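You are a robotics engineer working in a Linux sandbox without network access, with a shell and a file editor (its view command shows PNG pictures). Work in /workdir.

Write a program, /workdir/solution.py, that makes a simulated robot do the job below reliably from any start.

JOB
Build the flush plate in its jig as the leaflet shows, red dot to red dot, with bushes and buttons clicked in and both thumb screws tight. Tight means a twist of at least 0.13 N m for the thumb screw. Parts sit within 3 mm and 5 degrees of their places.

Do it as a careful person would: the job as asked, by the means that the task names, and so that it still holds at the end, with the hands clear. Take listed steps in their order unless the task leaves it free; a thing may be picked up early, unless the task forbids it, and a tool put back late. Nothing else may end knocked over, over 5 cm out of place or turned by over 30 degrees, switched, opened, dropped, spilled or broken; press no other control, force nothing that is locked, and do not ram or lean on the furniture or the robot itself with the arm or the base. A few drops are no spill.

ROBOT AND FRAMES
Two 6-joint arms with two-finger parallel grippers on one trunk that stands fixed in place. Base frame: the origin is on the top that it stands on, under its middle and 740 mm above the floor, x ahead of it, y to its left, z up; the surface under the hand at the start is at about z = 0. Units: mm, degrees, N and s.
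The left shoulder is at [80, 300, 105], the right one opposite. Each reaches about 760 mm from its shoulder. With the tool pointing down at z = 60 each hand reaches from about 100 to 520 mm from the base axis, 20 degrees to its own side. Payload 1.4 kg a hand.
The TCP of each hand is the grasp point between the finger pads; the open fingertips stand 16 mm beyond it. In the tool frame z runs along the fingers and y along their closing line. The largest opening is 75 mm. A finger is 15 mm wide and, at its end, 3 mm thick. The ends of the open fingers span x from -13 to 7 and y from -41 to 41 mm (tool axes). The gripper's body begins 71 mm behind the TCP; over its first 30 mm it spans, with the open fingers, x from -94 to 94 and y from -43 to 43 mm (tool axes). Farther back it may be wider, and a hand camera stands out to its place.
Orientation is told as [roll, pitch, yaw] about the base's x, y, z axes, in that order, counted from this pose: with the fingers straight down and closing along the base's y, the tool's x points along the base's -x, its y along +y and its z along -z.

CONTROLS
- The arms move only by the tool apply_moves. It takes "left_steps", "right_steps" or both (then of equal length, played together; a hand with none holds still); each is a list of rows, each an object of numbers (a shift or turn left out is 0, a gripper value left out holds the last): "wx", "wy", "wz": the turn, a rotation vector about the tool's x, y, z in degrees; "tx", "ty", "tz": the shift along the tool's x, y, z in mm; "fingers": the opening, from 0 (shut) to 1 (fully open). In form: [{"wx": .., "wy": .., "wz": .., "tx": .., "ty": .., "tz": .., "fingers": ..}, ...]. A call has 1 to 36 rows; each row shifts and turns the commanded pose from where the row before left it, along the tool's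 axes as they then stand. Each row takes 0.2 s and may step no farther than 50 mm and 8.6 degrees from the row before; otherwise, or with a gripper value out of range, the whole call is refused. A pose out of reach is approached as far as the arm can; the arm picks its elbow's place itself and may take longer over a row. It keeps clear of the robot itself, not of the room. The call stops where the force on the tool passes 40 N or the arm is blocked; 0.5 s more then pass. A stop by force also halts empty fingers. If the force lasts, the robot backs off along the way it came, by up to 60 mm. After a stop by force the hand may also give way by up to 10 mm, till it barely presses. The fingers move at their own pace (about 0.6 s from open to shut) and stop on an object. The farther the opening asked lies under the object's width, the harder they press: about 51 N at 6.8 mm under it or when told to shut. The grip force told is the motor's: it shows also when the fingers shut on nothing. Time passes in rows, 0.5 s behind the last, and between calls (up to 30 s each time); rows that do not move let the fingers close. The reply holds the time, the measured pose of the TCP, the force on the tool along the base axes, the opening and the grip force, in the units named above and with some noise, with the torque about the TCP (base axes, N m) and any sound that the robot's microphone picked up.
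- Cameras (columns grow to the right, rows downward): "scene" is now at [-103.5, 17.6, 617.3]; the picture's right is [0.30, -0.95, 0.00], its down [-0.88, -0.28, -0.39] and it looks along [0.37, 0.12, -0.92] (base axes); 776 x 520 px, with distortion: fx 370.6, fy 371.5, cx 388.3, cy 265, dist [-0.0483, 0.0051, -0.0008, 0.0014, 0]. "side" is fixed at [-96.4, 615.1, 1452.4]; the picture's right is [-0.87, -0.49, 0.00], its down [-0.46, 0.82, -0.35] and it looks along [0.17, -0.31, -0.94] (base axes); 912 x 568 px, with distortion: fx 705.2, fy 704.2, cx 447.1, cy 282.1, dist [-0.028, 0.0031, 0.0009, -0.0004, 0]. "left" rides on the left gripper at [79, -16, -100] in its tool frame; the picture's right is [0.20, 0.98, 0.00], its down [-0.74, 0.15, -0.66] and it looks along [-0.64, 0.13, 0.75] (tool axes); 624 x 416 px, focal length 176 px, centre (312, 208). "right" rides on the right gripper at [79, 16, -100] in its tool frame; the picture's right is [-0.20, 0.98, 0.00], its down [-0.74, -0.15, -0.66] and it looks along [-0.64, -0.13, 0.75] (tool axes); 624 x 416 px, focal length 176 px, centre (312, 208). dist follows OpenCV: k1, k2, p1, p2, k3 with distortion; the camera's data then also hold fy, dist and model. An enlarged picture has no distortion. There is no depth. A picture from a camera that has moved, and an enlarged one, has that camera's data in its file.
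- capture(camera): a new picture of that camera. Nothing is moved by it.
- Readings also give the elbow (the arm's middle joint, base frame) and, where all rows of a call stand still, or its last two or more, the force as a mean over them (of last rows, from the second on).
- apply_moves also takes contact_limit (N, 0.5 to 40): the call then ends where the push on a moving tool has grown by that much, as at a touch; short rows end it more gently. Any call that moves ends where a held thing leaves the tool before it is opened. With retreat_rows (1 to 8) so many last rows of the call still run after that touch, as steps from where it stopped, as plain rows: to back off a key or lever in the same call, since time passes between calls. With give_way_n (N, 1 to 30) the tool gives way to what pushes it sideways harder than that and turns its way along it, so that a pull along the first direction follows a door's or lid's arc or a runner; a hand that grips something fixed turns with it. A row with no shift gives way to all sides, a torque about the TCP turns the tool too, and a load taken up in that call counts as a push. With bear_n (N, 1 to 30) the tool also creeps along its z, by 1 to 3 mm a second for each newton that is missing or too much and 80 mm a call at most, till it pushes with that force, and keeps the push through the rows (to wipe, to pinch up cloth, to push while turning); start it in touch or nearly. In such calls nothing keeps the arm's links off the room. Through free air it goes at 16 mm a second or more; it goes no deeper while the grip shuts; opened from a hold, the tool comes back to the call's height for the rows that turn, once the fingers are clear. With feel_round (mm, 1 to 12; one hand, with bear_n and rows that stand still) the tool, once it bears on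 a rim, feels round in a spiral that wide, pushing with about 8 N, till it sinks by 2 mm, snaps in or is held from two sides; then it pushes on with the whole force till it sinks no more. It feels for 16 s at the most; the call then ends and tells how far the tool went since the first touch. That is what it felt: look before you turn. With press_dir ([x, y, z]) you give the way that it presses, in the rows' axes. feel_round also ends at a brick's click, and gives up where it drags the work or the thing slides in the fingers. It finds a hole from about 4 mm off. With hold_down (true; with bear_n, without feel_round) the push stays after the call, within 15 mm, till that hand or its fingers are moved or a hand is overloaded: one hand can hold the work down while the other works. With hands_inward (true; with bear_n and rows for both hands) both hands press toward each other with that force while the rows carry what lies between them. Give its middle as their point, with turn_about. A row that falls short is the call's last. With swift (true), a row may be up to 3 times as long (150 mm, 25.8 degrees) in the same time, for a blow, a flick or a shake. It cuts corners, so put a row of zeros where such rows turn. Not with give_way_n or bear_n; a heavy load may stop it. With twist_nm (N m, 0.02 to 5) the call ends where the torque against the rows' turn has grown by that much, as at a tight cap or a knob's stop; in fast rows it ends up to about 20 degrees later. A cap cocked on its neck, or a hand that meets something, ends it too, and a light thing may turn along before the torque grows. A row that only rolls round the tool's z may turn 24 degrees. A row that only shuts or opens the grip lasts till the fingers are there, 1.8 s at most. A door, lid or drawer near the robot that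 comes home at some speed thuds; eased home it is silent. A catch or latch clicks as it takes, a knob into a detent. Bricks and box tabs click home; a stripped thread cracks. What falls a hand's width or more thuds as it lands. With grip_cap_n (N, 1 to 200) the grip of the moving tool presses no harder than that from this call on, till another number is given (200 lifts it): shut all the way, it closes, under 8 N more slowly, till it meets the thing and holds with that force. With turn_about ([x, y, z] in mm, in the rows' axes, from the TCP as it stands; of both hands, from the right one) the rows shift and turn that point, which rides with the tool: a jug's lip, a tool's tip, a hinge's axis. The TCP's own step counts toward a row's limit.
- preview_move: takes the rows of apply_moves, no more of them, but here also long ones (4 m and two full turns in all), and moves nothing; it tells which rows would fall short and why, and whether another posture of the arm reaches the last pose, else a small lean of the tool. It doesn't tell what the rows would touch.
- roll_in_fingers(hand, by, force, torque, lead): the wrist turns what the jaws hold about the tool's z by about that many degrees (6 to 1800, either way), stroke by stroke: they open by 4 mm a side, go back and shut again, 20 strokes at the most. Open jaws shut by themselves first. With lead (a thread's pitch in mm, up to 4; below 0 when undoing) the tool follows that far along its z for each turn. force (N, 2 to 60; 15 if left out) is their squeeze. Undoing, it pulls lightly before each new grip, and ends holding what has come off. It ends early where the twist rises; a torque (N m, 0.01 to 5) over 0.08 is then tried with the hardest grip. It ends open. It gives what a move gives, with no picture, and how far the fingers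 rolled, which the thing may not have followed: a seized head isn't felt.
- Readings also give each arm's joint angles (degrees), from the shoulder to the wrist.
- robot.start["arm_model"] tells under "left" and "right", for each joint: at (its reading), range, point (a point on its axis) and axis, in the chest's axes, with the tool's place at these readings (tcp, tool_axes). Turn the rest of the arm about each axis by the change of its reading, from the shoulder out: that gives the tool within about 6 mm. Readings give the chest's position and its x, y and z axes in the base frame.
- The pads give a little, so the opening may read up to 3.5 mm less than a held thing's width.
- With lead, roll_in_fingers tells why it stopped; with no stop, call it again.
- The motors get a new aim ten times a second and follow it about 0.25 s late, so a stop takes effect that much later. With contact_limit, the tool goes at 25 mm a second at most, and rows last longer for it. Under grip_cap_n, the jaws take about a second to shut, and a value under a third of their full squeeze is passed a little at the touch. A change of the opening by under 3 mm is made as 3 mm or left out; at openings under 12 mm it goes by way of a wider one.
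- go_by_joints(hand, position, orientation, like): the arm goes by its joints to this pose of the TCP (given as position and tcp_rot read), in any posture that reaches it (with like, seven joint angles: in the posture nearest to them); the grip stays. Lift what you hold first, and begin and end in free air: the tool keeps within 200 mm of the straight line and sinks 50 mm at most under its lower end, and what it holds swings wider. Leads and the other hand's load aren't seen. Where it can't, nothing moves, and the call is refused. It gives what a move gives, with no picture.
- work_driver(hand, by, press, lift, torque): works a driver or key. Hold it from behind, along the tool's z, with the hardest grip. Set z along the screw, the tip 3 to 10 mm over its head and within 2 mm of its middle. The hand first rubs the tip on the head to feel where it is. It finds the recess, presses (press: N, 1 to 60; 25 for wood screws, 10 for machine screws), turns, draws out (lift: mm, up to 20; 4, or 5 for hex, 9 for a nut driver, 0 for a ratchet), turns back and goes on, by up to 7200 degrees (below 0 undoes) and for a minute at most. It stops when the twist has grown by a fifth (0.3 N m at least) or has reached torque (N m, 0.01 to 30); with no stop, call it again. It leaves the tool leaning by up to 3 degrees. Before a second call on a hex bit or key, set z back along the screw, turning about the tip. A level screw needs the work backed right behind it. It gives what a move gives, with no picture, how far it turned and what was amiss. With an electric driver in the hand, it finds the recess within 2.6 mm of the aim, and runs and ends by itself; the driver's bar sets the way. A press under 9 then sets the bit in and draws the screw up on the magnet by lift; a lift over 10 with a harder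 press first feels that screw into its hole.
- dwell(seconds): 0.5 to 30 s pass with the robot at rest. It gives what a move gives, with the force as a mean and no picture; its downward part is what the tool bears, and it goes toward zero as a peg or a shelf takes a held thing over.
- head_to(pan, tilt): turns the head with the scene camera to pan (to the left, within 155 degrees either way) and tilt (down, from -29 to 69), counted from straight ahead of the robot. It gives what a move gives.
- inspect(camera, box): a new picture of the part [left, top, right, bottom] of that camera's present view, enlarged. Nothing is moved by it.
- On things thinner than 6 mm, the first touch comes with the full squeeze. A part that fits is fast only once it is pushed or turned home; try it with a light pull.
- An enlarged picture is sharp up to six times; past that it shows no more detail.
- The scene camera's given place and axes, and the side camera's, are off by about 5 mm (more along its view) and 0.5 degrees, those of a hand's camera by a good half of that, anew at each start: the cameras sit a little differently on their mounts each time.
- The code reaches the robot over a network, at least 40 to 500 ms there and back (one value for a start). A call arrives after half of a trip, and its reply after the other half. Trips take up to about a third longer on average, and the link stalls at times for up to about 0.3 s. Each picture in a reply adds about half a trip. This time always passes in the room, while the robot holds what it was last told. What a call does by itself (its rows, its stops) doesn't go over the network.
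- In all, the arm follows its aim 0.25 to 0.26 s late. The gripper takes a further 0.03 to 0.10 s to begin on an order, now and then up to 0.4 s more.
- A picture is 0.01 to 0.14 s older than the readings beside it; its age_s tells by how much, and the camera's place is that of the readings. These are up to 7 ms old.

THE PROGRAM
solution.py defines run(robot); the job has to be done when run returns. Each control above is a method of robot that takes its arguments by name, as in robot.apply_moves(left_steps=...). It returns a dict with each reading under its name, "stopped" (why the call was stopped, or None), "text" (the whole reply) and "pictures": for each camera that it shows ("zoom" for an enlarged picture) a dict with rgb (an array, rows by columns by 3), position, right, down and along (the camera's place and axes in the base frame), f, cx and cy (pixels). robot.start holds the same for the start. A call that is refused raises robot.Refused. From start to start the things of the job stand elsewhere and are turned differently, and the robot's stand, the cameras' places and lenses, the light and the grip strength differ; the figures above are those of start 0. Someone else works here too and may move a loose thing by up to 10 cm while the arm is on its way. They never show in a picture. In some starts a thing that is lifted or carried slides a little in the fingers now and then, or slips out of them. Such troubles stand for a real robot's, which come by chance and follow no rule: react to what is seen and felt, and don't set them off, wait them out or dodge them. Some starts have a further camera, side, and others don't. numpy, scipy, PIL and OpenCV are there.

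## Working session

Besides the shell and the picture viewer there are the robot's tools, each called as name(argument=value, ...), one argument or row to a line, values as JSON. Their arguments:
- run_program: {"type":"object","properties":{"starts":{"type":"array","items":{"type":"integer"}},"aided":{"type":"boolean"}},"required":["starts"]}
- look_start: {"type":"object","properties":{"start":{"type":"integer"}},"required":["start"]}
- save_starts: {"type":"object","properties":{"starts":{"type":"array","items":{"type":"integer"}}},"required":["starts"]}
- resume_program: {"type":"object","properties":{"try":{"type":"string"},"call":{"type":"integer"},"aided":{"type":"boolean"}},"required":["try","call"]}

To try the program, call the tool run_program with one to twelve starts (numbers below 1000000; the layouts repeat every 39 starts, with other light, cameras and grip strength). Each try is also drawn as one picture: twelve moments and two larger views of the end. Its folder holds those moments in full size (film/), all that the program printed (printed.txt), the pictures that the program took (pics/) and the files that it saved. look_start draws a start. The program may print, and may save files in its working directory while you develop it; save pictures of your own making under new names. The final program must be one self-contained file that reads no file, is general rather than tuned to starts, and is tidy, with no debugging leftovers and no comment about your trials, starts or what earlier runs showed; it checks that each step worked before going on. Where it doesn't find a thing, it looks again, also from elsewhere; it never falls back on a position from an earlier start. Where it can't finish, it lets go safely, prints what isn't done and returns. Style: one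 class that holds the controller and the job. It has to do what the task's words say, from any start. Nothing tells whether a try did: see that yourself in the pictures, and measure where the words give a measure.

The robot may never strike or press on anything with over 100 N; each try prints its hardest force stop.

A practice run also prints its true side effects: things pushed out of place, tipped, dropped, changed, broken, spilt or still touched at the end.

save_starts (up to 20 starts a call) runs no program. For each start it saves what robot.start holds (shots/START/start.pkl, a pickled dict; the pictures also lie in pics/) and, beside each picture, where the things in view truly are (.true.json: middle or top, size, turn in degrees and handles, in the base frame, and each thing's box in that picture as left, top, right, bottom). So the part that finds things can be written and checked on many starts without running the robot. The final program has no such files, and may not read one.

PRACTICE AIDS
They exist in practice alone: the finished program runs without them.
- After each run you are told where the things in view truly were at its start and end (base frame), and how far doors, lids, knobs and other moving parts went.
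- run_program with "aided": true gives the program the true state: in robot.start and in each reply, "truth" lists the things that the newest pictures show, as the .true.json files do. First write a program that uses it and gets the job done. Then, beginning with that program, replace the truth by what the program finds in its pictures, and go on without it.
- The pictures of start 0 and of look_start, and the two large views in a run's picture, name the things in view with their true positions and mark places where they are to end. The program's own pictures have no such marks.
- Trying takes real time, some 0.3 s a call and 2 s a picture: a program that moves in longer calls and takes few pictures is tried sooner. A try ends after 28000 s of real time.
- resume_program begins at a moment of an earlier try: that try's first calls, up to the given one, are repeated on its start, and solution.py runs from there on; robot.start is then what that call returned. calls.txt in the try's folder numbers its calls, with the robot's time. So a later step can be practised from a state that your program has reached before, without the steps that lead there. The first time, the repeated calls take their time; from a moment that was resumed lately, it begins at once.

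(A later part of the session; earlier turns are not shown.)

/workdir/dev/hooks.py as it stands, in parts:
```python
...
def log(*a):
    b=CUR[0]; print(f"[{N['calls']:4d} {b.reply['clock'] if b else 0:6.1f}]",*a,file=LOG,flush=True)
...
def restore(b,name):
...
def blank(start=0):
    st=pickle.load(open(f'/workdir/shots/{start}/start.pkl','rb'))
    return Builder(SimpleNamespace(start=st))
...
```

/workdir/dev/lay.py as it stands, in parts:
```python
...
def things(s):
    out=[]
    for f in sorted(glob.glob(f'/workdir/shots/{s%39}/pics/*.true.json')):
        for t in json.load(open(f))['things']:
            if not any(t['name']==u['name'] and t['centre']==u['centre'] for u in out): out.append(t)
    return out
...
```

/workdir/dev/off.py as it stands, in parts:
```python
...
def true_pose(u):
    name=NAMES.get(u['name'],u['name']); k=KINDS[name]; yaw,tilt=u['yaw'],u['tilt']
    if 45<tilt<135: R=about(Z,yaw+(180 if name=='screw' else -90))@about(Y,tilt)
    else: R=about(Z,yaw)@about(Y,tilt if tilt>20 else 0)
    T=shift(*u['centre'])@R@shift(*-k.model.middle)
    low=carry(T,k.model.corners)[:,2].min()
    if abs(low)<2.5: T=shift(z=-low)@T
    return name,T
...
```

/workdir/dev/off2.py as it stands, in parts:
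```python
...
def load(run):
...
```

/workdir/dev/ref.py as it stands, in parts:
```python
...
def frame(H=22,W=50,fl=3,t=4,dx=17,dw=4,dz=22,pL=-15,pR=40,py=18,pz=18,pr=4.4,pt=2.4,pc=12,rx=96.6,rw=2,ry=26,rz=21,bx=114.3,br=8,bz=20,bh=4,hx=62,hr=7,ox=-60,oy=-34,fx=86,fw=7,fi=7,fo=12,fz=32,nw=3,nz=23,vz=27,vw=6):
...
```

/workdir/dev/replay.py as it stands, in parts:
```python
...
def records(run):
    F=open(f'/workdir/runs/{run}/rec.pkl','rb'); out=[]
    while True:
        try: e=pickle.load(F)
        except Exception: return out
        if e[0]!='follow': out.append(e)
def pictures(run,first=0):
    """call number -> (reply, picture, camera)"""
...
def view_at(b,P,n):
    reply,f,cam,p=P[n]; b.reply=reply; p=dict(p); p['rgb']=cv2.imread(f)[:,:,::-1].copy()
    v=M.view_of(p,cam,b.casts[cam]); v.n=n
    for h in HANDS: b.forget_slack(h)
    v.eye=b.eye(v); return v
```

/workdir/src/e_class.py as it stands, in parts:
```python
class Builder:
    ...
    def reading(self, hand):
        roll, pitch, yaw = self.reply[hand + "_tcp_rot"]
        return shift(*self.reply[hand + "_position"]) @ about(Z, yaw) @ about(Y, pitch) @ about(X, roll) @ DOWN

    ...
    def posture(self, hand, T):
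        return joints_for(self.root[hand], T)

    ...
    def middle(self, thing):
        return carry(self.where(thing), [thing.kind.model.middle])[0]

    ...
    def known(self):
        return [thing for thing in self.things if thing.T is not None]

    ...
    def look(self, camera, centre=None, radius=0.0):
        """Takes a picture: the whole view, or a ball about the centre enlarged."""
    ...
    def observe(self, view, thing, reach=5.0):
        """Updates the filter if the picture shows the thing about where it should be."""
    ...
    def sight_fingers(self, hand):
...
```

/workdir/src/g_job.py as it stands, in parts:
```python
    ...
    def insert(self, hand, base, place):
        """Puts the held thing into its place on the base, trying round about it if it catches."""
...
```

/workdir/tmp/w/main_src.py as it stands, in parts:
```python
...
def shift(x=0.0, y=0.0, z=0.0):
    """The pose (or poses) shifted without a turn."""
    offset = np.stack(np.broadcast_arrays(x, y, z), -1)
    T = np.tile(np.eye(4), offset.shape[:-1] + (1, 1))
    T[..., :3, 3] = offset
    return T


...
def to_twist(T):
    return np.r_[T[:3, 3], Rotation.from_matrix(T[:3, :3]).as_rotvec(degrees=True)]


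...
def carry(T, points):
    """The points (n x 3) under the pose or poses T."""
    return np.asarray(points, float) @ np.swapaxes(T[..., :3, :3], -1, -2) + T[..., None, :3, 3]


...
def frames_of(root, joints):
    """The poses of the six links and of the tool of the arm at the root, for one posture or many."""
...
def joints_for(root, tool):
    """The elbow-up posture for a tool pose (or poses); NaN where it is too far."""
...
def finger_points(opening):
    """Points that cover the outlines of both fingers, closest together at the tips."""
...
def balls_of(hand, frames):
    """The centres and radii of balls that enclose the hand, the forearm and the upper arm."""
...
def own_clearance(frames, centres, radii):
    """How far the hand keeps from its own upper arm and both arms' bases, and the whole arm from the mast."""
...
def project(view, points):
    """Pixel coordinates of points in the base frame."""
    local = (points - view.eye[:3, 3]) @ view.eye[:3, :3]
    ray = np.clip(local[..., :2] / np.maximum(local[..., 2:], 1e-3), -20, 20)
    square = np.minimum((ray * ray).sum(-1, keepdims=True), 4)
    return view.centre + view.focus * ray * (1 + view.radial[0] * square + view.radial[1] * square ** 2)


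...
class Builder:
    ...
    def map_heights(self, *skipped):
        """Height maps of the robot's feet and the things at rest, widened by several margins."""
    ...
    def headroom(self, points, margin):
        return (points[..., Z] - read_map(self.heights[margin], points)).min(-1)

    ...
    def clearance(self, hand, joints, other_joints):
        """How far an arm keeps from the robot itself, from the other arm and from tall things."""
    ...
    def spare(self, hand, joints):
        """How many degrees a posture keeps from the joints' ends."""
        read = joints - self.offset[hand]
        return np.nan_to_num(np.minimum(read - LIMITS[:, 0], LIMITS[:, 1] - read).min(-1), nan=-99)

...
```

View /workdir/v/nb.png

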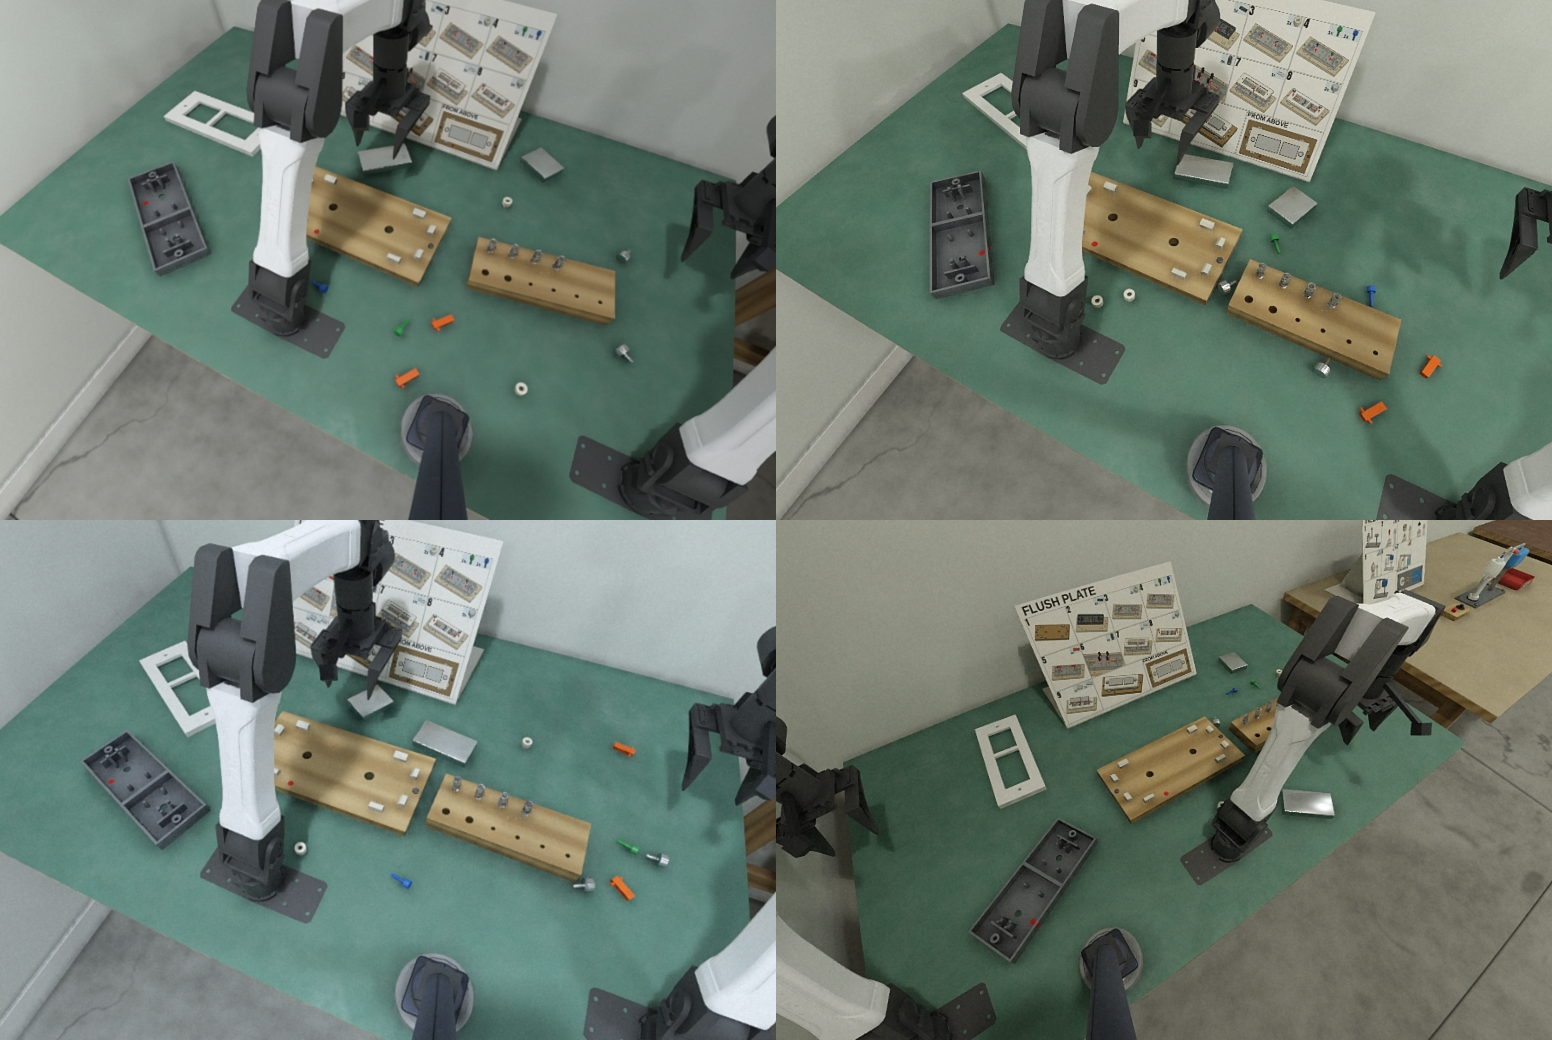

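```bash
cd /workdir/tmp/w; cat > /tmp/nb.py <<'EOF'
import sys; sys.path.insert(0,'/workdir/dev')
from off2 import *
for run,name,xy in (('040_start136','bush',(137,278)),('040_start141','blue rod',(136,281)),('039_start109','bush',(127,266)),('040_start119','bush',(138,-345))):
    s,b=load(run)
    t=min((t for t in b.known() if t.name==name),key=lambda t:norm(b.middle(t)[:2]-xy))
    u=min(things(s),key=lambda u:norm(np.array(u['centre'][:2])-xy)); t.T=true_pose(u)[1]
    b.offset={h:np.zeros(6) for h in HANDS}; b.root=dict(ROOT)
    print(run,name,u['centre'],'jig',b.jig.T[:2,3])
    for framed in (0,1):
        if framed: b.frame.T=b.jig.T@shift(z=18)
        b.map_heights(); k=t.kind
        for h in HANDS:
            P=(t.T@k.spins[:,None]@k.grasps).reshape(-1,4,4); W=np.tile(k.widths,len(k.spins)); ok=(P[:,2,2]<-.3)&(np.abs(P[:,2,1])<.3); P,W=P[ok],W[ok]
            q=b.posture(h,P); sp=b.spare(h,q); ok=sp>0
            if not ok.any(): continue
            P,q,W=P[ok],q[ok],W[ok]
            fr=frames_of(ROOT[h],q); own=own_clearance(fr,*balls_of(h,fr))
            cl=b.clearance(h,q,b.rest[OTHER[h]]); ti=np.array([b.headroom(carry(p,finger_points(w+6)),1) for p,w in zip(P,W)]); ov=b.headroom(carry(P,b.bodies[h]),3)
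            sc=np.minimum(np.minimum(cl,ov),10*ti)
            for i in np.argsort(-sc)[:3]:
                up=[b.posture(h,shift(z=z)@P[i]) for z in (10,30,55)]
                print(' ',framed,h,q[i].round(),'tilt',round(np.degrees(np.arccos(-P[i,2,2]))),'head',round(np.degrees(np.arctan2(P[i,1,2],P[i,0,2]))),f'own {own[i]:.0f} cl {cl[i]:.0f} ti {ti[i]:.1f} ov {ov[i]:.0f}','up',[(round(float(b.spare(h,x))),round(float(b.clearance(h,np.nan_to_num(x),b.rest[OTHER[h]])))) for x in up])
EOF
python3 /tmp/nb.py
```

```text
040_start136 bush [137.0, 278.0, 9.0] jig [295.  280.7]
  0 left [ 13.   3. 140.  66.  -9.  15.] tilt 30 head -150 own 11 cl 11 ti 8.9 ov 18 up [(15, 11), (9, 11), (3, -3)]
  0 left [ 13.   3. 140.  66.  -9.  15.] tilt 30 head -150 own 10 cl 10 ti 8.0 ov 17 up [(15, 10), (10, 10), (3, -3)]
  0 left [ 11.  -6. 143.  65.  -7.  18.] tilt 23 head -150 own 9 cl 9 ti 9.6 ov 17 up [(16, 9), (11, 9), (4, -5)]
  0 right [76. 50. 64. 31. 29. 34.] tilt 45 head 120 own -5 cl -5 ti 11.0 ov -4 up [(34, -6), (31, -12), (25, -12)]
  0 right [76. 50. 64. 31. 29. 34.] tilt 45 head 120 own -5 cl -5 ti 10.3 ov -5 up [(34, -6), (31, -12), (25, -13)]
  0 right [76. 49. 65. 30. 29. 34.] tilt 45 head 120 own -4 cl -4 ti 9.3 ov -6 up [(35, -4), (32, -10), (26, -11)]
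  1 left [ 11.  -6. 143.  65.  -7.  18.] tilt 23 head -150 own 9 cl 9 ti 9.6 ov 12 up [(16, 9), (11, 9), (4, -5)]
  1 left [ 11.  -6. 143.  64.  -7.  18.] tilt 23 head -150 own 8 cl 8 ti 8.7 ov 11 up [(17, 8), (11, 9), (4, -5)]
  1 left [ 11.  -7. 143.  65.  -7.  18.] tilt 23 head -150 own 7 cl 7 ti 10.6 ov 13 up [(16, 7), (11, 7), (4, -8)]
  1 right [76. 50. 64. 31. 29. 34.] tilt 45 head 120 own -5 cl -5 ti 11.0 ov -4 up [(34, -6), (31, -12), (25, -12)]
  1 right [76. 50. 64. 31. 29. 34.] tilt 45 head 120 own -5 cl -5 ti 10.3 ov -5 up [(34, -6), (31, -12), (25, -13)]
  1 right [76. 49. 65. 30. 29. 34.] tilt 45 head 120 own -4 cl -4 ti 9.3 ov -6 up [(35, -4), (32, -10), (26, -11)]
040_start141 blue rod [136.0, 281.0, 5.0] jig [287.9 290.4]
  0 left [-49. -11. 146.  65.   1. -51.] tilt 20 head 129 own -13 cl -13 ti -0.8 ov 51 up [(16, -15), (10, -16), (3, -21)]
  0 left [ 40.   2. 147.  65. -11.  43.] tilt 35 head -121 own -11 cl -11 ti -1.3 ov -4 up [(16, -17), (10, -24), (3, -22)]
  0 left [-50. -11. 146.  65.   0. -50.] tilt 20 head 129 own -13 cl -13 ti 0.1 ov 50 up [(16, -14), (10, -15), (4, -20)]
  0 right [78. 58. 45. 49. 15. -4.] tilt 32 head 107 own -15 cl -15 ti 0.6 ov 27 up [(15, -15), (8, -17), (-8, -20)]
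  0 right [78. 58. 45. 49. 15. -4.] tilt 32 head 107 own -15 cl -15 ti -0.2 ov 42 up [(14, -15), (8, -18), (-8, -20)]
  0 right [78. 48. 66. 30. 14. -6.] tilt 38 head 101 own -16 cl -16 ti 0.4 ov 10 up [(37, -16), (33, -15), (28, -14)]
  1 left [-49. -11. 146.  65.   1. -51.] tilt 20 head 129 own -13 cl -13 ti -0.8 ov 51 up [(16, -15), (10, -16), (3, -21)]
  1 left [ 40.   2. 147.  65. -11.  43.] tilt 35 head -121 own -11 cl -11 ti -1.3 ov -4 up [(16, -17), (10, -24), (3, -22)]
  1 left [-50. -11. 146.  65.   0. -50.] tilt 20 head 129 own -13 cl -13 ti 0.1 ov 50 up [(16, -14), (10, -15), (4, -20)]
  1 right [78. 58. 45. 49. 15. -4.] tilt 32 head 107 own -15 cl -15 ti 0.6 ov 27 up [(15, -15), (8, -17), (-8, -20)]
  1 right [78. 58. 45. 49. 15. -4.] tilt 32 head 107 own -15 cl -15 ti -0.2 ov 42 up [(14, -15), (8, -18), (-8, -20)]
  1 right [78. 48. 66. 30. 14. -6.] tilt 38 head 101 own -16 cl -16 ti 0.4 ov 10 up [(37, -16), (33, -15), (28, -14)]
039_start109 bush [127.0, 266.0, 9.0] jig [299.1 274.9]
  0 left [  4.   2. 141.  66.  -9.  15.] tilt 30 head -159 own 7 cl 7 ti 8.9 ov 18 up [(15, 7), (9, 8), (3, -8)]
  0 left [  4.   2. 141.  66.  -9.  15.] tilt 30 head -159 own 7 cl 7 ti 8.0 ov 17 up [(15, 7), (10, 7), (3, -8)]
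  0 left [  2.  -7. 144.  65.  -7.  18.] tilt 23 head -159 own 5 cl 5 ti 9.6 ov 11 up [(16, 5), (11, 4), (4, -10)]
  0 right [  69.   57.   57.   52.   35. -113.] tilt 37 head 141 own -3 cl -3 ti 6.3 ov 1 up [(5, -3), (5, -3), (5, 6)]
  0 right [  69.   58.   57.   52.   35. -113.] tilt 37 head 141 own -4 cl -4 ti 5.5 ov 1 up [(5, -4), (5, -4), (5, 5)]
  0 right [  71.   59.   49.   60.   28. -113.] tilt 30 head 141 own -5 cl -5 ti 8.9 ov 16 up [(5, -5), (5, -5), (5, 3)]
  1 left [  2.  -7. 144.  65.  -7.  18.] tilt 23 head -159 own 5 cl 5 ti 9.6 ov 11 up [(16, 5), (11, 4), (4, -10)]
  1 left [  2.  -7. 144.  65.  -7.  18.] tilt 23 head -159 own 5 cl 5 ti 8.7 ov 10 up [(16, 5), (11, 3), (4, -10)]
  1 left [  2.  -8. 144.  65.  -7.  18.] tilt 23 head -159 own 3 cl 3 ti 10.6 ov 12 up [(16, 3), (10, 1), (4, -13)]
  1 right [  71.   59.   49.   60.   28. -113.] tilt 30 head 141 own -5 cl -5 ti 8.9 ov -4 up [(5, -5), (5, -5), (5, 3)]
  1 right [  71.   59.   49.   60.   28. -113.] tilt 30 head 141 own -5 cl -5 ti 8.0 ov -5 up [(5, -5), (5, -5), (5, 3)]
  1 right [  71.   60.   49.   61.   28. -113.] tilt 30 head 141 own -7 cl -7 ti 10.1 ov -3 up [(5, -7), (5, -6), (5, 1)]
040_start119 bush [39.0, -510.0, 8.0] jig [ 308.9 -303. ]
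  0 right [-107.  -13.  141.   52.   -0. -113.] tilt 0 head 140 own 20 cl 20 ti -10.7 ov 72 up [(5, 25), (5, 37), (5, 54)]
  0 right [-108.  -14.  141.   52.   -0. -112.] tilt 0 head 140 own 19 cl 19 ti -10.7 ov 72 up [(6, 24), (6, 36), (6, 53)]
  0 right [-108.  -11.  139.   51.   -0.  -97.] tilt 0 head 155 own 34 cl 34 ti -10.7 ov 72 up [(21, 38), (21, 48), (18, 64)]
  1 right [-107.  -13.  141.   52.   -0. -113.] tilt 0 head 140 own 20 cl 20 ti -10.7 ov 72 up [(5, 25), (5, 37), (5, 54)]
  1 right [-108.  -14.  141.   52.   -0. -112.] tilt 0 head 140 own 19 cl 19 ti -10.7 ov 72 up [(6, 24), (6, 36), (6, 53)]
  1 right [-108.  -11.  139.   51.   -0.  -97.] tilt 0 head 155 own 34 cl 34 ti -10.7 ov 72 up [(21, 38), (21, 48), (18, 64)]
```

```bash
cd /workdir/runs/040_start141; grep -n -E "SHOVE|SETBACK|PLAN|STEP" log.txt | cut -c1-200 | sed -n 1,40p; grep -n -B12 "cannot get there" log.txt | head -16 | cut -c1-230
```

```text
1:[   0    0.0] STEP survey 
113:[  47   87.5] STEP fit frame
114:[  47   87.5] PLAN frame [119.2 646.9   0.1] tilt 0.2 yaw -122.6 left cost 2.6 rise 6 w 7 q [  70.   14.  115.   50.    7. -103.] tilt 8 
118:[  50   92.3] PLAN frame [119.7 646.    0.1] tilt 0.2 yaw -122.7 left cost 4.3 rise 6 w 7 q [  74.   15.  112.   53.   -0. -107.] tilt 0 
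152:[  76  116.0] STEP fit bush
153:[  76  116.0] PLAN bush [118.3 -91.2   8.1] tilt 0.7 yaw 4.1 left cost 0.6 rise 6 w 18 q [-76.  34.  83.  63.   1.  65.] tilt 1 
162:[  82  123.7] PLAN bush [466.1  48.7   8.1] tilt 0.2 yaw 4.7 left cost 1.1 rise 6 w 18 q [-32.  44.  65.  56.   2.   6.] tilt 15 
206:[ 116  152.2] STEP fit bush
217:[ 125  165.2] PLAN bush [ 124.5 -167.3    8.1] tilt 0.6 yaw 0.4 left cost 3.1 rise 6 w 18 q [-79.  32.  87.  37. -19. -37.] tilt 30 
262:[ 161  202.3] STEP fit blue rod
263:[ 161  202.3] SHOVE blue rod [127.4 280.4   6.8] tilt 81.6 yaw -96.3 left cost 10.3 q [-48.   5. 139.  69.  17.  50.] tilt 37 [121.6 253.3  17.4] -> [129.5 277.   17.5]
269:[ 164  219.3] SHOVED None
280:[ 173  231.4] SHOVE blue rod [127.2 280.5   6.9] tilt 81.6 yaw -96.3 left cost 10.2 q [-48.   5. 139.  69.  17.  50.] tilt 37 [121.4 253.4  17.4] -> [129.3 277.1  17.5]
286:[ 176  247.4] SHOVED None
297:[ 185  259.6] SHOVE blue rod [127.1 280.6   6.8] tilt 81.7 yaw -96.3 left cost 10.2 q [-48.   5. 139.  69.  17.  50.] tilt 37 [121.4 253.4  17.4] -> [129.3 277.2  17.5]
304:[ 189  281.9] SETBACK put in a blue rod : the arm cannot get there
307:[ 191  283.6] SETBACK put in a blue rod : the arm cannot get there
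309:[ 192  284.4] SETBACK put in a blue rod : the arm cannot get there
311:[ 193  285.2] SETBACK put in a blue rod : the arm cannot get there
313:[ 194  286.0] SETBACK put in a blue rod : the arm cannot get there
315:[ 195  286.8] SETBACK put in a blue rod : the arm cannot get there
317:[ 196  287.6] SETBACK put in a blue rod : the arm cannot get there
319:[ 197  288.4] SETBACK put in a blue rod : the arm cannot get there
321:[ 198  289.2] SETBACK put in a blue rod : the arm cannot get there
323:[ 199  290.0] SETBACK put in a blue rod : the arm cannot get there
292-[ 181  254.6] see s blue rod  OK sup 0.81 seen 1.00 chi 0.4 d [ 0.4  0.  -0.1 -0.   0.2  0.4] [127.1 280.5   6.8] tilt 81.7 yaw -96.3
293-[ 183  257.1] see s jig  OK sup 0.84 seen 0.76 chi 0.2 d [ 0.1  0.3  0.1 -0.   0.   0. ] [286.7 291.    0.2] tilt 0.2 yaw -88.4
294-[ 183  257.1] see s rack  OK sup 0.90 seen 0.97 chi 1.1 d [ 0.6  0.3  0.3  0.  -0.  -0. ] [320.6 -62.    0.1] tilt 0.2 yaw -79.3
295-[ 185  259.6] see s jig  OK sup 0.77 seen 0.87 chi 0.4 d [ 0.2 -0.3 -0.2  0.  -0.   0. ] [286.7 291.    0.1] tilt 0.2 yaw -88.4
296-[ 185  259.6] see s rack  OK sup 0.96 seen 0.96 chi 0.1 d [-0.2 -0.   0.1  0.  -0.  -0. ] [320.6 -62.    0.1] tilt 0.2 yaw -79.3
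297-[ 185  259.6] SHOVE blue rod [127.1 280.6   6.8] tilt 81.7 yaw -96.3 left cost 10.2 q [-48.   5. 139.  69.  17.  50.] tilt 37 [121.4 253.4  17.4] -> [129.3 277.2  17.5]
298-[ 186  259.6]   apply l 18  f=75 -> [138.  237.2 136.9] F [ 1.1 -0.5  0.6] w 74.9 0.1  {'left hand out of reach, approached as far as the arm can': 'row 17 (row 17: joint 4 at its end (1 is at the shoulder); short by 11.0 mm a
299-[ 187  275.9] see l jig  OK sup 0.85 seen 0.46 chi 4.0 d [ 5.9 -0.3  0.6 -0.1 -0.6 -0.5] [286.6 291.1   0.2] tilt 0.2 yaw -88.4
300-[ 187  275.9] see l rack  OK sup 0.94 seen 0.96 chi 1.2 d [ 0.   0.5 -0.9 -0.1  0.1  0.1] [320.6 -61.9   0.1] tilt 0.2 yaw -79.3
301-[ 187  275.9] see l frame  OK sup 0.75 seen 0.79 chi 0.3 d [-0.  -0.   0.2 -0.1  0.   0. ] [286.8 290.6  18.1] tilt 0.2 yaw -88.4
302-[ 188  275.9] see l blue rod  OK sup 0.76 seen 0.27 chi 2.9 d [ 0.6 -0.3  1.5 -0.2  0.2 -0.2] [126.7 280.1   6.8] tilt 82.0 yaw -96.2
303-[ 189  275.9]   apply l 1 {'grip_cap_n': 15} f=0 -> [137.5 238.2 135.8] F [-0.1  0.2 -0.5] w 0.0 25.6  
304:[ 189  281.9] SETBACK put in a blue rod : the arm cannot get there
305-[ 190  281.9]   apply l 1  f=12 -> [137.5 238.2 135.8] F [ 0.   0.3 -0.2] w 11.9 0.0  
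306-[ 191  282.8]   apply l 1   -> [137.5 238.2 135.8] F [0.4 0.4 0.3] w 11.9 0.1  
307:[ 191  283.6] SETBACK put in a blue rod : the arm cannot get there
```

```bash
cd /workdir/runs/040_start139; sed -n 1,200p log.txt | grep -v recognise | cut -c1-190 | sed -n 1,75p
```

```text
[   0    0.0] STEP survey 
[   3    1.4] see s jig  OK sup 0.89 seen 0.95 chi 0.6 d [ 0.2  0.7  3.8 -0.1  0.  -0. ] [406.3 197.7   0. ] tilt 0.0 yaw -135.4
[   4    1.4] see s rack  OK sup 0.98 seen 1.00 chi 0.3 d [-0.2  0.5  0.9 -0.  -0.1 -0.1] [157.8  -5.5   0. ] tilt 0.1 yaw -135.4
[   5    1.4] see s large button  OK sup 0.75 seen 1.00 chi 0.1 d [ 0.9  0.  -0.  -0.  -0.1  0.2] [586.2 113.9  -0.2] tilt 0.2 yaw 35.2
[   6    1.4] see s small button  OK sup 0.89 seen 1.00 chi 1.6 d [-0.4 -0.2 -0.6 -0.2 -0.6  0. ] [ 160.2 -161.6   -0.2] tilt 0.4 yaw 150.9
[   8    9.4] see s jig  OK sup 0.74 seen 0.94 chi 0.7 d [-0.1  1.7  0.7  0.1  0.1  0. ] [409.  197.9   0. ] tilt 0.0 yaw -135.4
[   8    9.4] see s rack  OK sup 0.95 seen 1.00 chi 0.2 d [-0.  -0.2  0.2  0.   0.   0. ] [159.4  -5.4   0.1] tilt 0.1 yaw -135.4
[  10   14.4] see s jig  OK sup 0.79 seen 0.95 chi 5.5 d [ 1.   1.6 -2.2  0.  -0.2 -0. ] [408.2 197.2  -0. ] tilt 0.0 yaw -135.4
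[  10   14.4] see s rack  OK sup 0.79 seen 1.00 chi 0.3 d [ 0.1 -0.1 -0.3  0.  -0.  -0. ] [158.9  -5.9   0.1] tilt 0.1 yaw -135.4
[  11   14.4]   apply l 11   -> [215.4 578.7 212.9] F [-1.1 -3.1 -4. ] w 75.0 0.1  
[  12   22.9]   apply r 13   -> [ 194.8 -532.8  207.8] F [-1.3  5.4 -3.8] w 75.0 0.1  
[  14   28.0] see s jig  OK sup 0.78 seen 1.00 chi 0.1 d [-0.3  0.  -0.1  0.   0.   0. ] [408.3 197.3  -0. ] tilt 0.0 yaw -135.4
[  14   28.0] see s rack  OK sup 0.89 seen 1.00 chi 0.2 d [-0.1 -0.  -0.1  0.   0.   0. ] [159.   -5.9   0.1] tilt 0.2 yaw -135.4
[  15   28.0] see s screw  OK sup 0.61 seen 0.97 chi 1.5 d [-0.  -0.   0.5 -0.7 -0.4 12.8] [247.5  94.8  41.8] tilt 176.1 yaw 145.0
[  16   28.0] see s bush  OK sup 0.93 seen 0.98 chi 0.3 d [-0.   0.   0.4 -0.1 -0.  -0.3] [281.  -35.1   8.1] tilt 0.7 yaw -5.4
[  17   28.0] see s bush  OK sup 0.90 seen 0.99 chi 0.5 d [-0.  -0.1  0.6 -0.2 -0.1  0. ] [247.6 244.8   8.2] tilt 1.0 yaw -7.1
[  18   28.0] see s screw  OK sup 0.72 seen 1.00 chi 0.3 d [ 0.3  0.  -0.   0.   0.   0.5] [286.4  18.6  11. ] tilt 90.3 yaw -127.9
[  19   28.0] see s rocker  OK sup 0.77 seen 1.00 chi 0.3 d [-0.   0.   0.2 -0.4  0.4 -0.4] [433.1 -38.8   4.4] tilt 1.7 yaw 82.0
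[  20   28.0] see s rocker  OK sup 0.75 seen 1.00 chi 0.1 d [-0.  -0.  -0.1  0.2  0.2  0. ] [184.4 146.2   4.3] tilt 1.0 yaw -10.7
[  21   28.0] see s blue rod  OK sup 0.87 seen 1.00 chi 0.4 d [-0.4  0.   0.1 -0.1 -0.3  0.4] [  42.5 -134.     7.1] tilt 78.9 yaw -12.8
[  22   28.0] see s green rod  OK sup 0.82 seen 1.00 chi 0.1 d [-0.   0.   0.   0.   0.1 -0.3] [98.2 58.   7. ] tilt 80.4 yaw 107.0
[  24   41.6] see s jig  OK sup 0.75 seen 0.99 chi 0.1 d [ 0.1  0.3  0.   0.  -0.  -0. ] [408.3 197.3  -0.1] tilt 0.0 yaw -135.4
[  24   41.6] see s rack  OK sup 0.95 seen 0.99 chi 0.5 d [-0.1  0.4  0.2  0.   0.   0. ] [159.1  -5.9   0.1] tilt 0.2 yaw -135.3
[  25   41.6] see s frame  OK sup 0.80 seen 1.00 chi 1.3 d [ 0.9  1.7 -1.   0.   0.1 -0.1] [428.2 432.2  -0.1] tilt 0.1 yaw 1.9
[  26   41.6] see s plate  OK sup 0.81 seen 1.00 chi 2.4 d [-1.1 -0.2 -1.7 -0.1 -0.   0. ] [718.1 388.1  -0.1] tilt 0.0 yaw -117.2
[  28   48.1] see s jig  OK sup 0.78 seen 0.99 chi 2.4 d [ 0.3  0.8 -0.9  0.  -0.  -0. ] [408.5 197.2  -0. ] tilt 0.0 yaw -135.4
[  28   48.1] see s rack  OK sup 0.79 seen 1.00 chi 0.3 d [-0.  -0.  -0.3  0.   0.  -0. ] [159.1  -5.9   0.2] tilt 0.2 yaw -135.4
[  28   48.1] DONE survey lost []
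[  28   48.1] DUMP c28.pkl
[  28   48.1] STEP fit frame
[  28   48.1] PLAN frame [428.3 432.2  -0.1] tilt 0.1 yaw 1.9 left cost 2.5 rise 6 w 7 q [22. 33. 83. 61.  7. 70.] tilt 8 
[  29   48.1]   apply l 21  f=75 -> [166.3 -20.9 156. ] F [ 1.3 -3.7  3.1] w 75.0 0.2  
[  31   53.6] see l jig  OK sup 0.80 seen 0.91 chi 2.5 d [23.9 17.7 -7.1  2.8 -2.8 -1.2] [408.5 197.5  -0. ] tilt 0.0 yaw -135.4
[  31   53.6] see l rack  OK sup 0.86 seen 0.99 chi 1.8 d [-0.7  0.1 -0.9  0.3 -0.  -0.1] [159.2  -5.2   0.1] tilt 0.2 yaw -135.2
[  32   53.6]   apply l 13  f=75 -> [181.9  15.8 152.9] F [ 1.7 -4.   3.4] w 75.0 0.0  
[  33   57.8] see l jig  OK sup 0.82 seen 0.43 chi 1.1 d [ 0.9 -3.8 -0.2 -0.1 -0.2  0.4] [407.8 198.6   0. ] tilt 0.0 yaw -135.3
[  33   57.8] see l rack  OK sup 0.89 seen 0.98 chi 4.5 d [-1.2 -0.2 -0.4  0.4 -0.1 -0.1] [159.3  -4.7   0.1] tilt 0.3 yaw -135.2
[  34   57.8]   apply l 23  f=75 -> [104.4 -67.2 168.3] F [ 1.1  6.8 -4.2] w 75.0 0.0  
[  35   63.8] see l jig  NO sup 0.00 seen 0.00 chi 0.0 d [0. 0. 0. 0. 0. 0.] [407.5 199.3   0. ] tilt 0.0 yaw -135.2
[  35   63.8] see l rack  OK sup 0.91 seen 1.00 chi 2.7 d [ 3.4  7.   2.1  1.1 -0.4 -0.1] [159.3  -4.4   0.1] tilt 0.3 yaw -135.1
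[  36   63.8]   apply l 34  f=75 -> [468.  425.5  93.3] F [1.5 0.5 1.1] w 75.0 0.0  
[  37   71.7] see l jig  OK sup 0.52 seen 1.05 chi 0.4 d [ 2.5 -1.2  0.2 -0.1 -0.3 -0.4] [407.2 199.8   0. ] tilt 0.0 yaw -135.2
[  37   71.7] see l rack  NO sup 0.00 seen 0.00 chi 0.0 d [0. 0. 0. 0. 0. 0.] [159.2  -4.4   0.1] tilt 0.3 yaw -135.1
[  38   71.7] see l frame  NO sup 0.22 seen 0.98 chi 3.3 d [ 0.8  1.3 -3.1 -0.5 -0.  -0.2] [426.2 435.   -0.1] tilt 0.1 yaw 2.2
[  39   71.7] see l frame  OK sup 0.70 seen 0.97 chi 4.2 d [-0.5 -0.1 -4.7  0.3  0.7 -0.1] [408.6 450.1  -0.1] tilt 0.1 yaw 2.6
[  39   71.7] PLAN frame [408.6 450.1  -0.1] tilt 0.1 yaw 2.6 left cost 2.3 rise 6 w 7 q [25. 31. 87. 59.  7. 67.] tilt 8 
[  40   71.7]   apply l 1  f=75 -> [441.6 441.5  80.9] F [-2.3  0.  -0.3] w 75.0 0.2  
[  41   74.8] see l jig  NO sup 0.22 seen 0.94 chi 1.0 d [ 2.8 -1.3 -0.  -0.2 -0.4 -0.2] [407.3 199.9   0. ] tilt 0.0 yaw -135.2
[  41   74.8] see l rack  NO sup 0.00 seen 0.00 chi 0.0 d [0. 0. 0. 0. 0. 0.] [159.3  -4.3   0.2] tilt 0.3 yaw -135.1
[  42   74.8] see l frame  OK sup 0.70 seen 0.98 chi 1.4 d [-0.9 -1.7 -0.8 -0.   0.3 -0.3] [409.  449.4  -0.1] tilt 0.1 yaw 2.5
[  43   74.8]   apply l 4  f=25 -> [441.5 441.8  47.7] F [-1.1  0.3  0.1] w 25.3 0.2  
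[  44   77.1] see l frame  OK sup 0.67 seen 0.96 chi 1.5 d [-1.3 -0.1 -1.7  0.1  0.3 -0.1] [408.9 449.2  -0.1] tilt 0.1 yaw 2.5
[  45   77.1]   apply l 4 {'contact_limit': 12}  -> [439.9 442.   25.1] F [ 1.3 -0.5  3.3] w 25.3 0.0  
[  46   79.3]   apply l 1   -> [440.1 441.7  24.9] F [4.3 1.6 0.2] w 25.3 0.1  
[  47   80.2]   apply l 1   -> [439.3 440.5  26.4] F [-3.4 -0.6 -2.4] w 25.3 0.0  
[  48   81.1]   apply l 1 {'grip_cap_n': 60} f=0 -> [440.  440.   27.9] F [-1.   0.  -0.1] w 6.4 60.0  
[  49   82.2]   apply l 4   -> [437.2 438.6  38.3] F [ 0.   0.9 -2. ] w 6.4 60.1  
[  50   83.7] see l frame held OK sup 0.72 seen 0.93 chi 1.7 d [ 0.1 -0.7  0.8  0.1 -0.1  0.1] [404.9 446.9  11.1] tilt 0.8 yaw 2.3
[  51   83.7]   apply l 21   -> [401.4 172.2  79. ] F [ 1.   0.2 -2.2] w 6.4 60.1  
[  52   89.1] see l jig  NO sup 0.15 seen 0.43 chi 3.4 d [ 0.2  5.4  0.6  0.6  0.3 -0.9] [407.5 199.3   0. ] tilt 0.0 yaw -135.2
[  52   89.1] see l rack  OK sup 0.47 seen 0.70 chi 5.3 d [-2.8  5.9 -4.3 -0.   0.1  0.7] [160.6  -5.    0.2] tilt 0.2 yaw -135.1
[  53   89.1] see l jig  NO sup 0.15 seen 0.43 chi 2.4 d [-1.6  1.4  1.1  0.3  0.3  0.4] [407.4 199.3   0. ] tilt 0.0 yaw -135.2
[  53   89.1] SETBACK put in a frame : the frame or its place is not seen
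[  54   89.1]   apply l 1  f=0 -> [401.4 172.1  78.9] F [-1.   1.  -2.9] w 6.4 59.5  
[  55   90.8]   apply l 1   -> [401.5 172.1  79. ] F [-1.5  0.2 -1.9] w 6.4 59.9  
[  56   91.7]   apply l 1   -> [400.9 171.3  98.4] F [ 0.7  0.  -4.8] w 6.4 60.0  
[  57   92.7] see l frame held OK sup 0.69 seen 0.93 chi 0.1 d [ 0.1 -0.1  0.   0.1  0.   0. ] [405.  198.4  71.4] tilt 0.7 yaw -136.2
[  58   92.7]   apply l 20   -> [407.2 435.7  55.3] F [-2.5 -1.5 -1.9] w 6.4 60.4  
[  59   98.1] see l jig  NO sup 0.26 seen 1.00 chi 1.7 d [ 4.6 -3.1 -1.6 -0.5 -0.7 -0.2] [407.4 199.3   0. ] tilt 0.0 yaw -135.2
[  59   98.1] see l rack  NO sup 0.00 seen 0.00 chi 0.0 d [0. 0. 0. 0. 0. 0.] [160.6  -5.    0.2] tilt 0.2 yaw -135.1
[  60   98.1]   apply l 4   -> [403.  432.8  39.3] F [ 0.1  0.  -0.6] w 6.4 59.9  
[  61  100.0]   apply l 4   -> [403.1 434.1  29.5] F [6.7 0.9 0.9] w 6.4 60.3  
[  62  101.5]   apply l 1   -> [403.3 433.7  29.1] F [ 2.2 -0.6  0.6] w 6.4 60.2  
[  63  102.5]   apply l 1  f=16 -> [402.2 433.   28.4] F [ 1.1 -0.1  0.1] w 16.5 0.0  
[  64  103.4]   apply l 4   -> [402.3 432.7  75.5] F [-0.8 -0.1 -1.4] w 16.5 0.1  
```

```bash
cd /workdir/tmp/w; cat > /tmp/rp.py <<'EOF'
import sys; sys.path.insert(0,'/workdir/dev')
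from replay import *
run='040_start139'
b=blank(22); P0=b.P.copy(); restore(b,f'/workdir/runs/{run}/c28.pkl')
idx=np.concatenate([np.arange(len(P0))[b.blocks[k,h]] for k in('root','offset') for h in HANDS])
b.P[idx]=P0[idx]; b.P[:,idx]=P0[:,idx]
P=pictures(run); CUR[0]=b
R=records(run)
b.look=lambda *a,**k: view_at(b,P,NN)
for NN in (30,31,33,35,37,38,41,42,44):
    N['calls']=NN; b.reply=P[NN][0]
    if NN==30: b.sight_fingers('left'); continue
    v=b.look()
    for t in (b.jig,b.rack,b.frame) if NN>=37 else (b.jig,b.rack): b.observe(v,t,20 if NN<37 else 8)
    log('offset',b.offset['left'],'root',to_twist(inv(ROOT['left'])@b.root['left']))
EOF
python3 /tmp/rp.py; cut -c1-170 log.txt
```

```text
[  31   53.6] see l jig  OK sup 0.81 seen 0.88 chi 2.5 d [23.7 17.8 -7.2  2.9 -2.7 -1.2] [408.8 196.7  -0. ] tilt 0.0 yaw -135.5
[  31   53.6] see l rack  OK sup 0.87 seen 0.99 chi 3.0 d [-0.9  0.7 -0.4  0.3 -0.  -0.1] [159.2  -7.    0.1] tilt 0.2 yaw -135.6
[  31   53.6] offset [0.  0.5 0.1 2.8 0.6 0.9] root [12.1 -1.5 -2.7  0.2 -0.6  0. ]
[  33   57.8] see l jig  OK sup 0.82 seen 0.44 chi 0.7 d [ 1.2  0.4  0.4  0.4 -0.3  0.4] [408.9 195.4   0. ] tilt 0.0 yaw -135.6
[  33   57.8] see l rack  OK sup 0.89 seen 0.98 chi 3.8 d [-1.1 -0.2 -0.3  0.3 -0.1 -0.1] [159.3  -6.2   0.2] tilt 0.3 yaw -135.4
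[  33   57.8] offset [-0.2  0.6  0.1  3.1  0.8  1.1] root [12.7 -0.9 -1.9  0.3 -0.5 -0. ]
[  35   63.8] see l jig  NO sup 0.00 seen 0.00 chi 0.0 d [0. 0. 0. 0. 0. 0.] [408.3 196.6   0. ] tilt 0.0 yaw -135.5
[  35   63.8] see l rack  OK sup 0.91 seen 1.00 chi 1.0 d [ 0.5  4.3  2.2  0.7 -0.1 -0.1] [159.3  -5.8   0.2] tilt 0.3 yaw -135.4
[  35   63.8] offset [-0.2  0.7  0.1  3.2  0.6  1.2] root [13.2  0.1 -2.   0.4 -0.6 -0. ]
[  37   71.7] see l jig  OK sup 0.92 seen 1.00 chi 2.3 d [-3.5 -5.7 -0.1 -0.3  0.8  0.2] [407.  200.3   0. ] tilt 0.0 yaw -135.1
[  37   71.7] see l rack  NO sup 0.00 seen 0.00 chi 0.0 d [0. 0. 0. 0. 0. 0.] [159.4  -4.1   0.2] tilt 0.3 yaw -135.1
[  37   71.7] see l frame  OK sup 0.68 seen 0.97 chi 3.8 d [-0.6 -1.6 -1.1 -0.4  0.   0.1] [425.3 434.4  -0.2] tilt 0.1 yaw 2.3
[  37   71.7] offset [-0.4  0.6  0.1  3.4  0.7  1.7] root [14.4  0.8 -3.2  0.2 -0.6 -0. ]
[  38   71.7] see l jig  OK sup 0.92 seen 1.00 chi 0.3 d [ 0.2  0.1  0.  -0.   0.1 -0.1] [406.9 200.5   0.1] tilt 0.1 yaw -135.1
[  38   71.7] see l rack  NO sup 0.00 seen 0.00 chi 0.0 d [0. 0. 0. 0. 0. 0.] [159.3  -4.    0.2] tilt 0.3 yaw -135.0
[  38   71.7] see l frame  OK sup 0.68 seen 0.97 chi 0.3 d [-0.  -0.1 -0.2 -0.   0.   0. ] [425.3 434.3  -0.2] tilt 0.1 yaw 2.3
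[  38   71.7] offset [-0.4  0.7  0.1  3.4  0.7  1.7] root [14.4  0.9 -3.1  0.2 -0.6 -0. ]
[  41   74.8] see l jig  OK sup 0.99 seen 1.00 chi 0.2 d [ 0.7  0.3  0.2  0.1 -0.  -0.1] [406.9 200.4   0.1] tilt 0.1 yaw -135.1
[  41   74.8] see l rack  NO sup 0.00 seen 0.00 chi 0.0 d [0. 0. 0. 0. 0. 0.] [159.3  -4.1   0.2] tilt 0.3 yaw -135.1
[  41   74.8] see l frame  OK sup 0.70 seen 0.98 chi 0.7 d [ 0.2  0.   0.4  0.1  0.  -0.1] [425.5 434.1  -0.2] tilt 0.1 yaw 2.2
[  41   74.8] offset [-0.4  0.7  0.1  3.4  0.7  1.7] root [14.3  0.8 -2.8  0.2 -0.6 -0. ]
[  42   74.8] see l jig  OK sup 0.99 seen 1.00 chi 0.0 d [-0.1  0.  -0.  -0.   0.   0. ] [406.9 200.3   0.1] tilt 0.1 yaw -135.1
[  42   74.8] see l rack  NO sup 0.00 seen 0.00 chi 0.0 d [0. 0. 0. 0. 0. 0.] [159.3  -4.1   0.2] tilt 0.3 yaw -135.1
[  42   74.8] see l frame  OK sup 0.70 seen 0.98 chi 0.1 d [ 0.  -0.   0.1  0.   0.  -0. ] [425.5 434.1  -0.2] tilt 0.1 yaw 2.2
[  42   74.8] offset [-0.4  0.7  0.1  3.4  0.7  1.7] root [14.3  0.8 -2.8  0.2 -0.6 -0. ]
[  44   77.1] see l jig  OK sup 0.99 seen 1.00 chi 0.1 d [ 0.3 -0.6 -0.2 -0.1 -0.1  0. ] [406.9 200.4   0.1] tilt 0.1 yaw -135.1
[  44   77.1] see l rack  NO sup 0.00 seen 0.00 chi 0.0 d [0. 0. 0. 0. 0. 0.] [159.3  -4.1   0.2] tilt 0.3 yaw -135.0
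[  44   77.1] see l frame  OK sup 0.67 seen 0.96 chi 0.9 d [ 0.2  0.2 -0.2  0.1 -0.1 -0. ] [425.4 434.3  -0.2] tilt 0.1 yaw 2.3
[  44   77.1] offset [-0.3  0.7 -0.   3.6  0.6  1.7] root [14.4  0.8 -3.7  0.2 -0.7 -0. ]
```

```bash
cd /workdir/tmp/w; cat >> /tmp/rp.py <<'EOF'
for n in P:
    if n in (14,28): 
        v=view_at(b,P,n); im=cv2.resize(v.im,None,fx=4,fy=4,interpolation=cv2.INTER_CUBIC)
        for T,c in ((ROOT['left'],(0,0,255)),(b.root['left'],(255,255,0))):
            pts=carry(T,[(-36,-100,-105),(36,-100,-105),(36,100,-105),(-36,100,-105)])
            u=(project(v,pts)+.5)*4; cv2.polylines(im,[np.int32(u)],True,c,1)
        m=u.mean(0).astype(int); cv2.imwrite('/workdir/v/b.png',im[max(0,m[1]-250):m[1]+250,max(0,m[0]-350):m[0]+350]); break
EOF
python3 /tmp/rp.py
```

```text
(no output)
```

View /workdir/v/b.png

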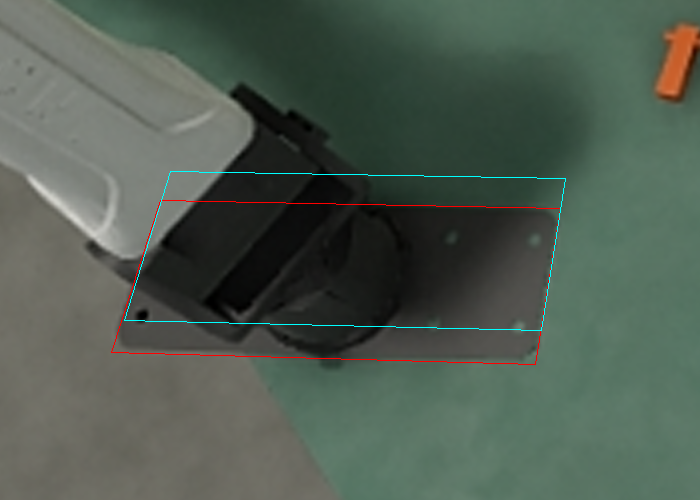

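```bash
cd /workdir/tmp/w; cat > /tmp/ja.py <<'EOF'
import sys; sys.path.insert(0,'/workdir/dev')
from replay import *
np.set_printoptions(precision=2)
b=blank(0)
for run in ('040_start139','040_start141','040_start126','040_start136'):
    R=[r for k,kw,r in records(run) if k=='apply_moves']
    for h in HANDS:
        D=[];E=[]
        for r in R:
            b.reply=r; T=b.reading(h); q=np.array(r[h+'_joint angles']); 
            q6=joints_for(ROOT[h],T); 
            D.append(np.r_[q,q6])
        D=np.array(D)
        if run.endswith('139') and h=='left': print(D[::12][:8].round(1))
    for k,kw,r in records(run):
        for key in r:
            if 'out of reach' in key and 'joint' in r[key]:
                h=key.split()[0]; b.reply=r; print(run,r[key][:70],np.array(r[h+'_joint angles']),joints_for(ROOT[h],b.reading(h)).round(1))
EOF
python3 /tmp/ja.py | cut -c1-220 | head -40
```

```text
[[-60.7  -0.2   0.   85.4  70.   90.   -1.1  60.7  -0.3  85.5  69.9  -0.   -1.1]
 [-23.1  29.1   0.   86.7  58.7  96.7  67.3  23.2  29.1  86.8  58.6   6.7  67.3]
 [-27.6  21.6   0.   87.5  66.4  89.4  61.   27.7  21.7  87.4  66.5  -0.6  60.9]
 [-27.9  24.6   0.   95.1  56.6  89.6  61.1  28.   24.6  95.   56.7  -0.4  61. ]
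 [ 23.4  26.1   0.   82.2  67.9  89.8 -23.1 -23.4  26.2  82.2  67.9  -0.2 -23.1]
 [-27.5  25.5   0.   96.2  55.   89.5  61.2  27.4  25.5  96.2  55.1  -0.4  61.3]
 [-27.8  23.5   0.   88.6  64.8  89.4  61.   27.8  23.6  88.5  64.9  -0.6  61.1]
 [-27.2  24.    0.   91.5  60.4  89.3  60.7  27.2  24.   91.5  60.3  -0.7  60.7]]
040_start141 row 21 (row 21: joint 4 at its end (1 is at the shoulder); short by 3. [ 59.2 -39.2   0.  128.2  87.8 110.6  58.8] [-59.2 -39.2 128.2  87.9  20.6  58.8]
040_start141 row 17 (row 17: joint 4 at its end (1 is at the shoulder); short by 7. [ 56.  -38.5   0.  127.1  87.7 112.5  63.3] [-56.  -38.4 127.1  87.7  22.5  63.3]
040_start141 row 17 (row 17: joint 4 at its end (1 is at the shoulder); short by 11 [ 53.5 -37.8   0.  126.2  87.7 111.6  61.4] [-53.4 -37.8 126.2  87.7  21.6  61.4]
```

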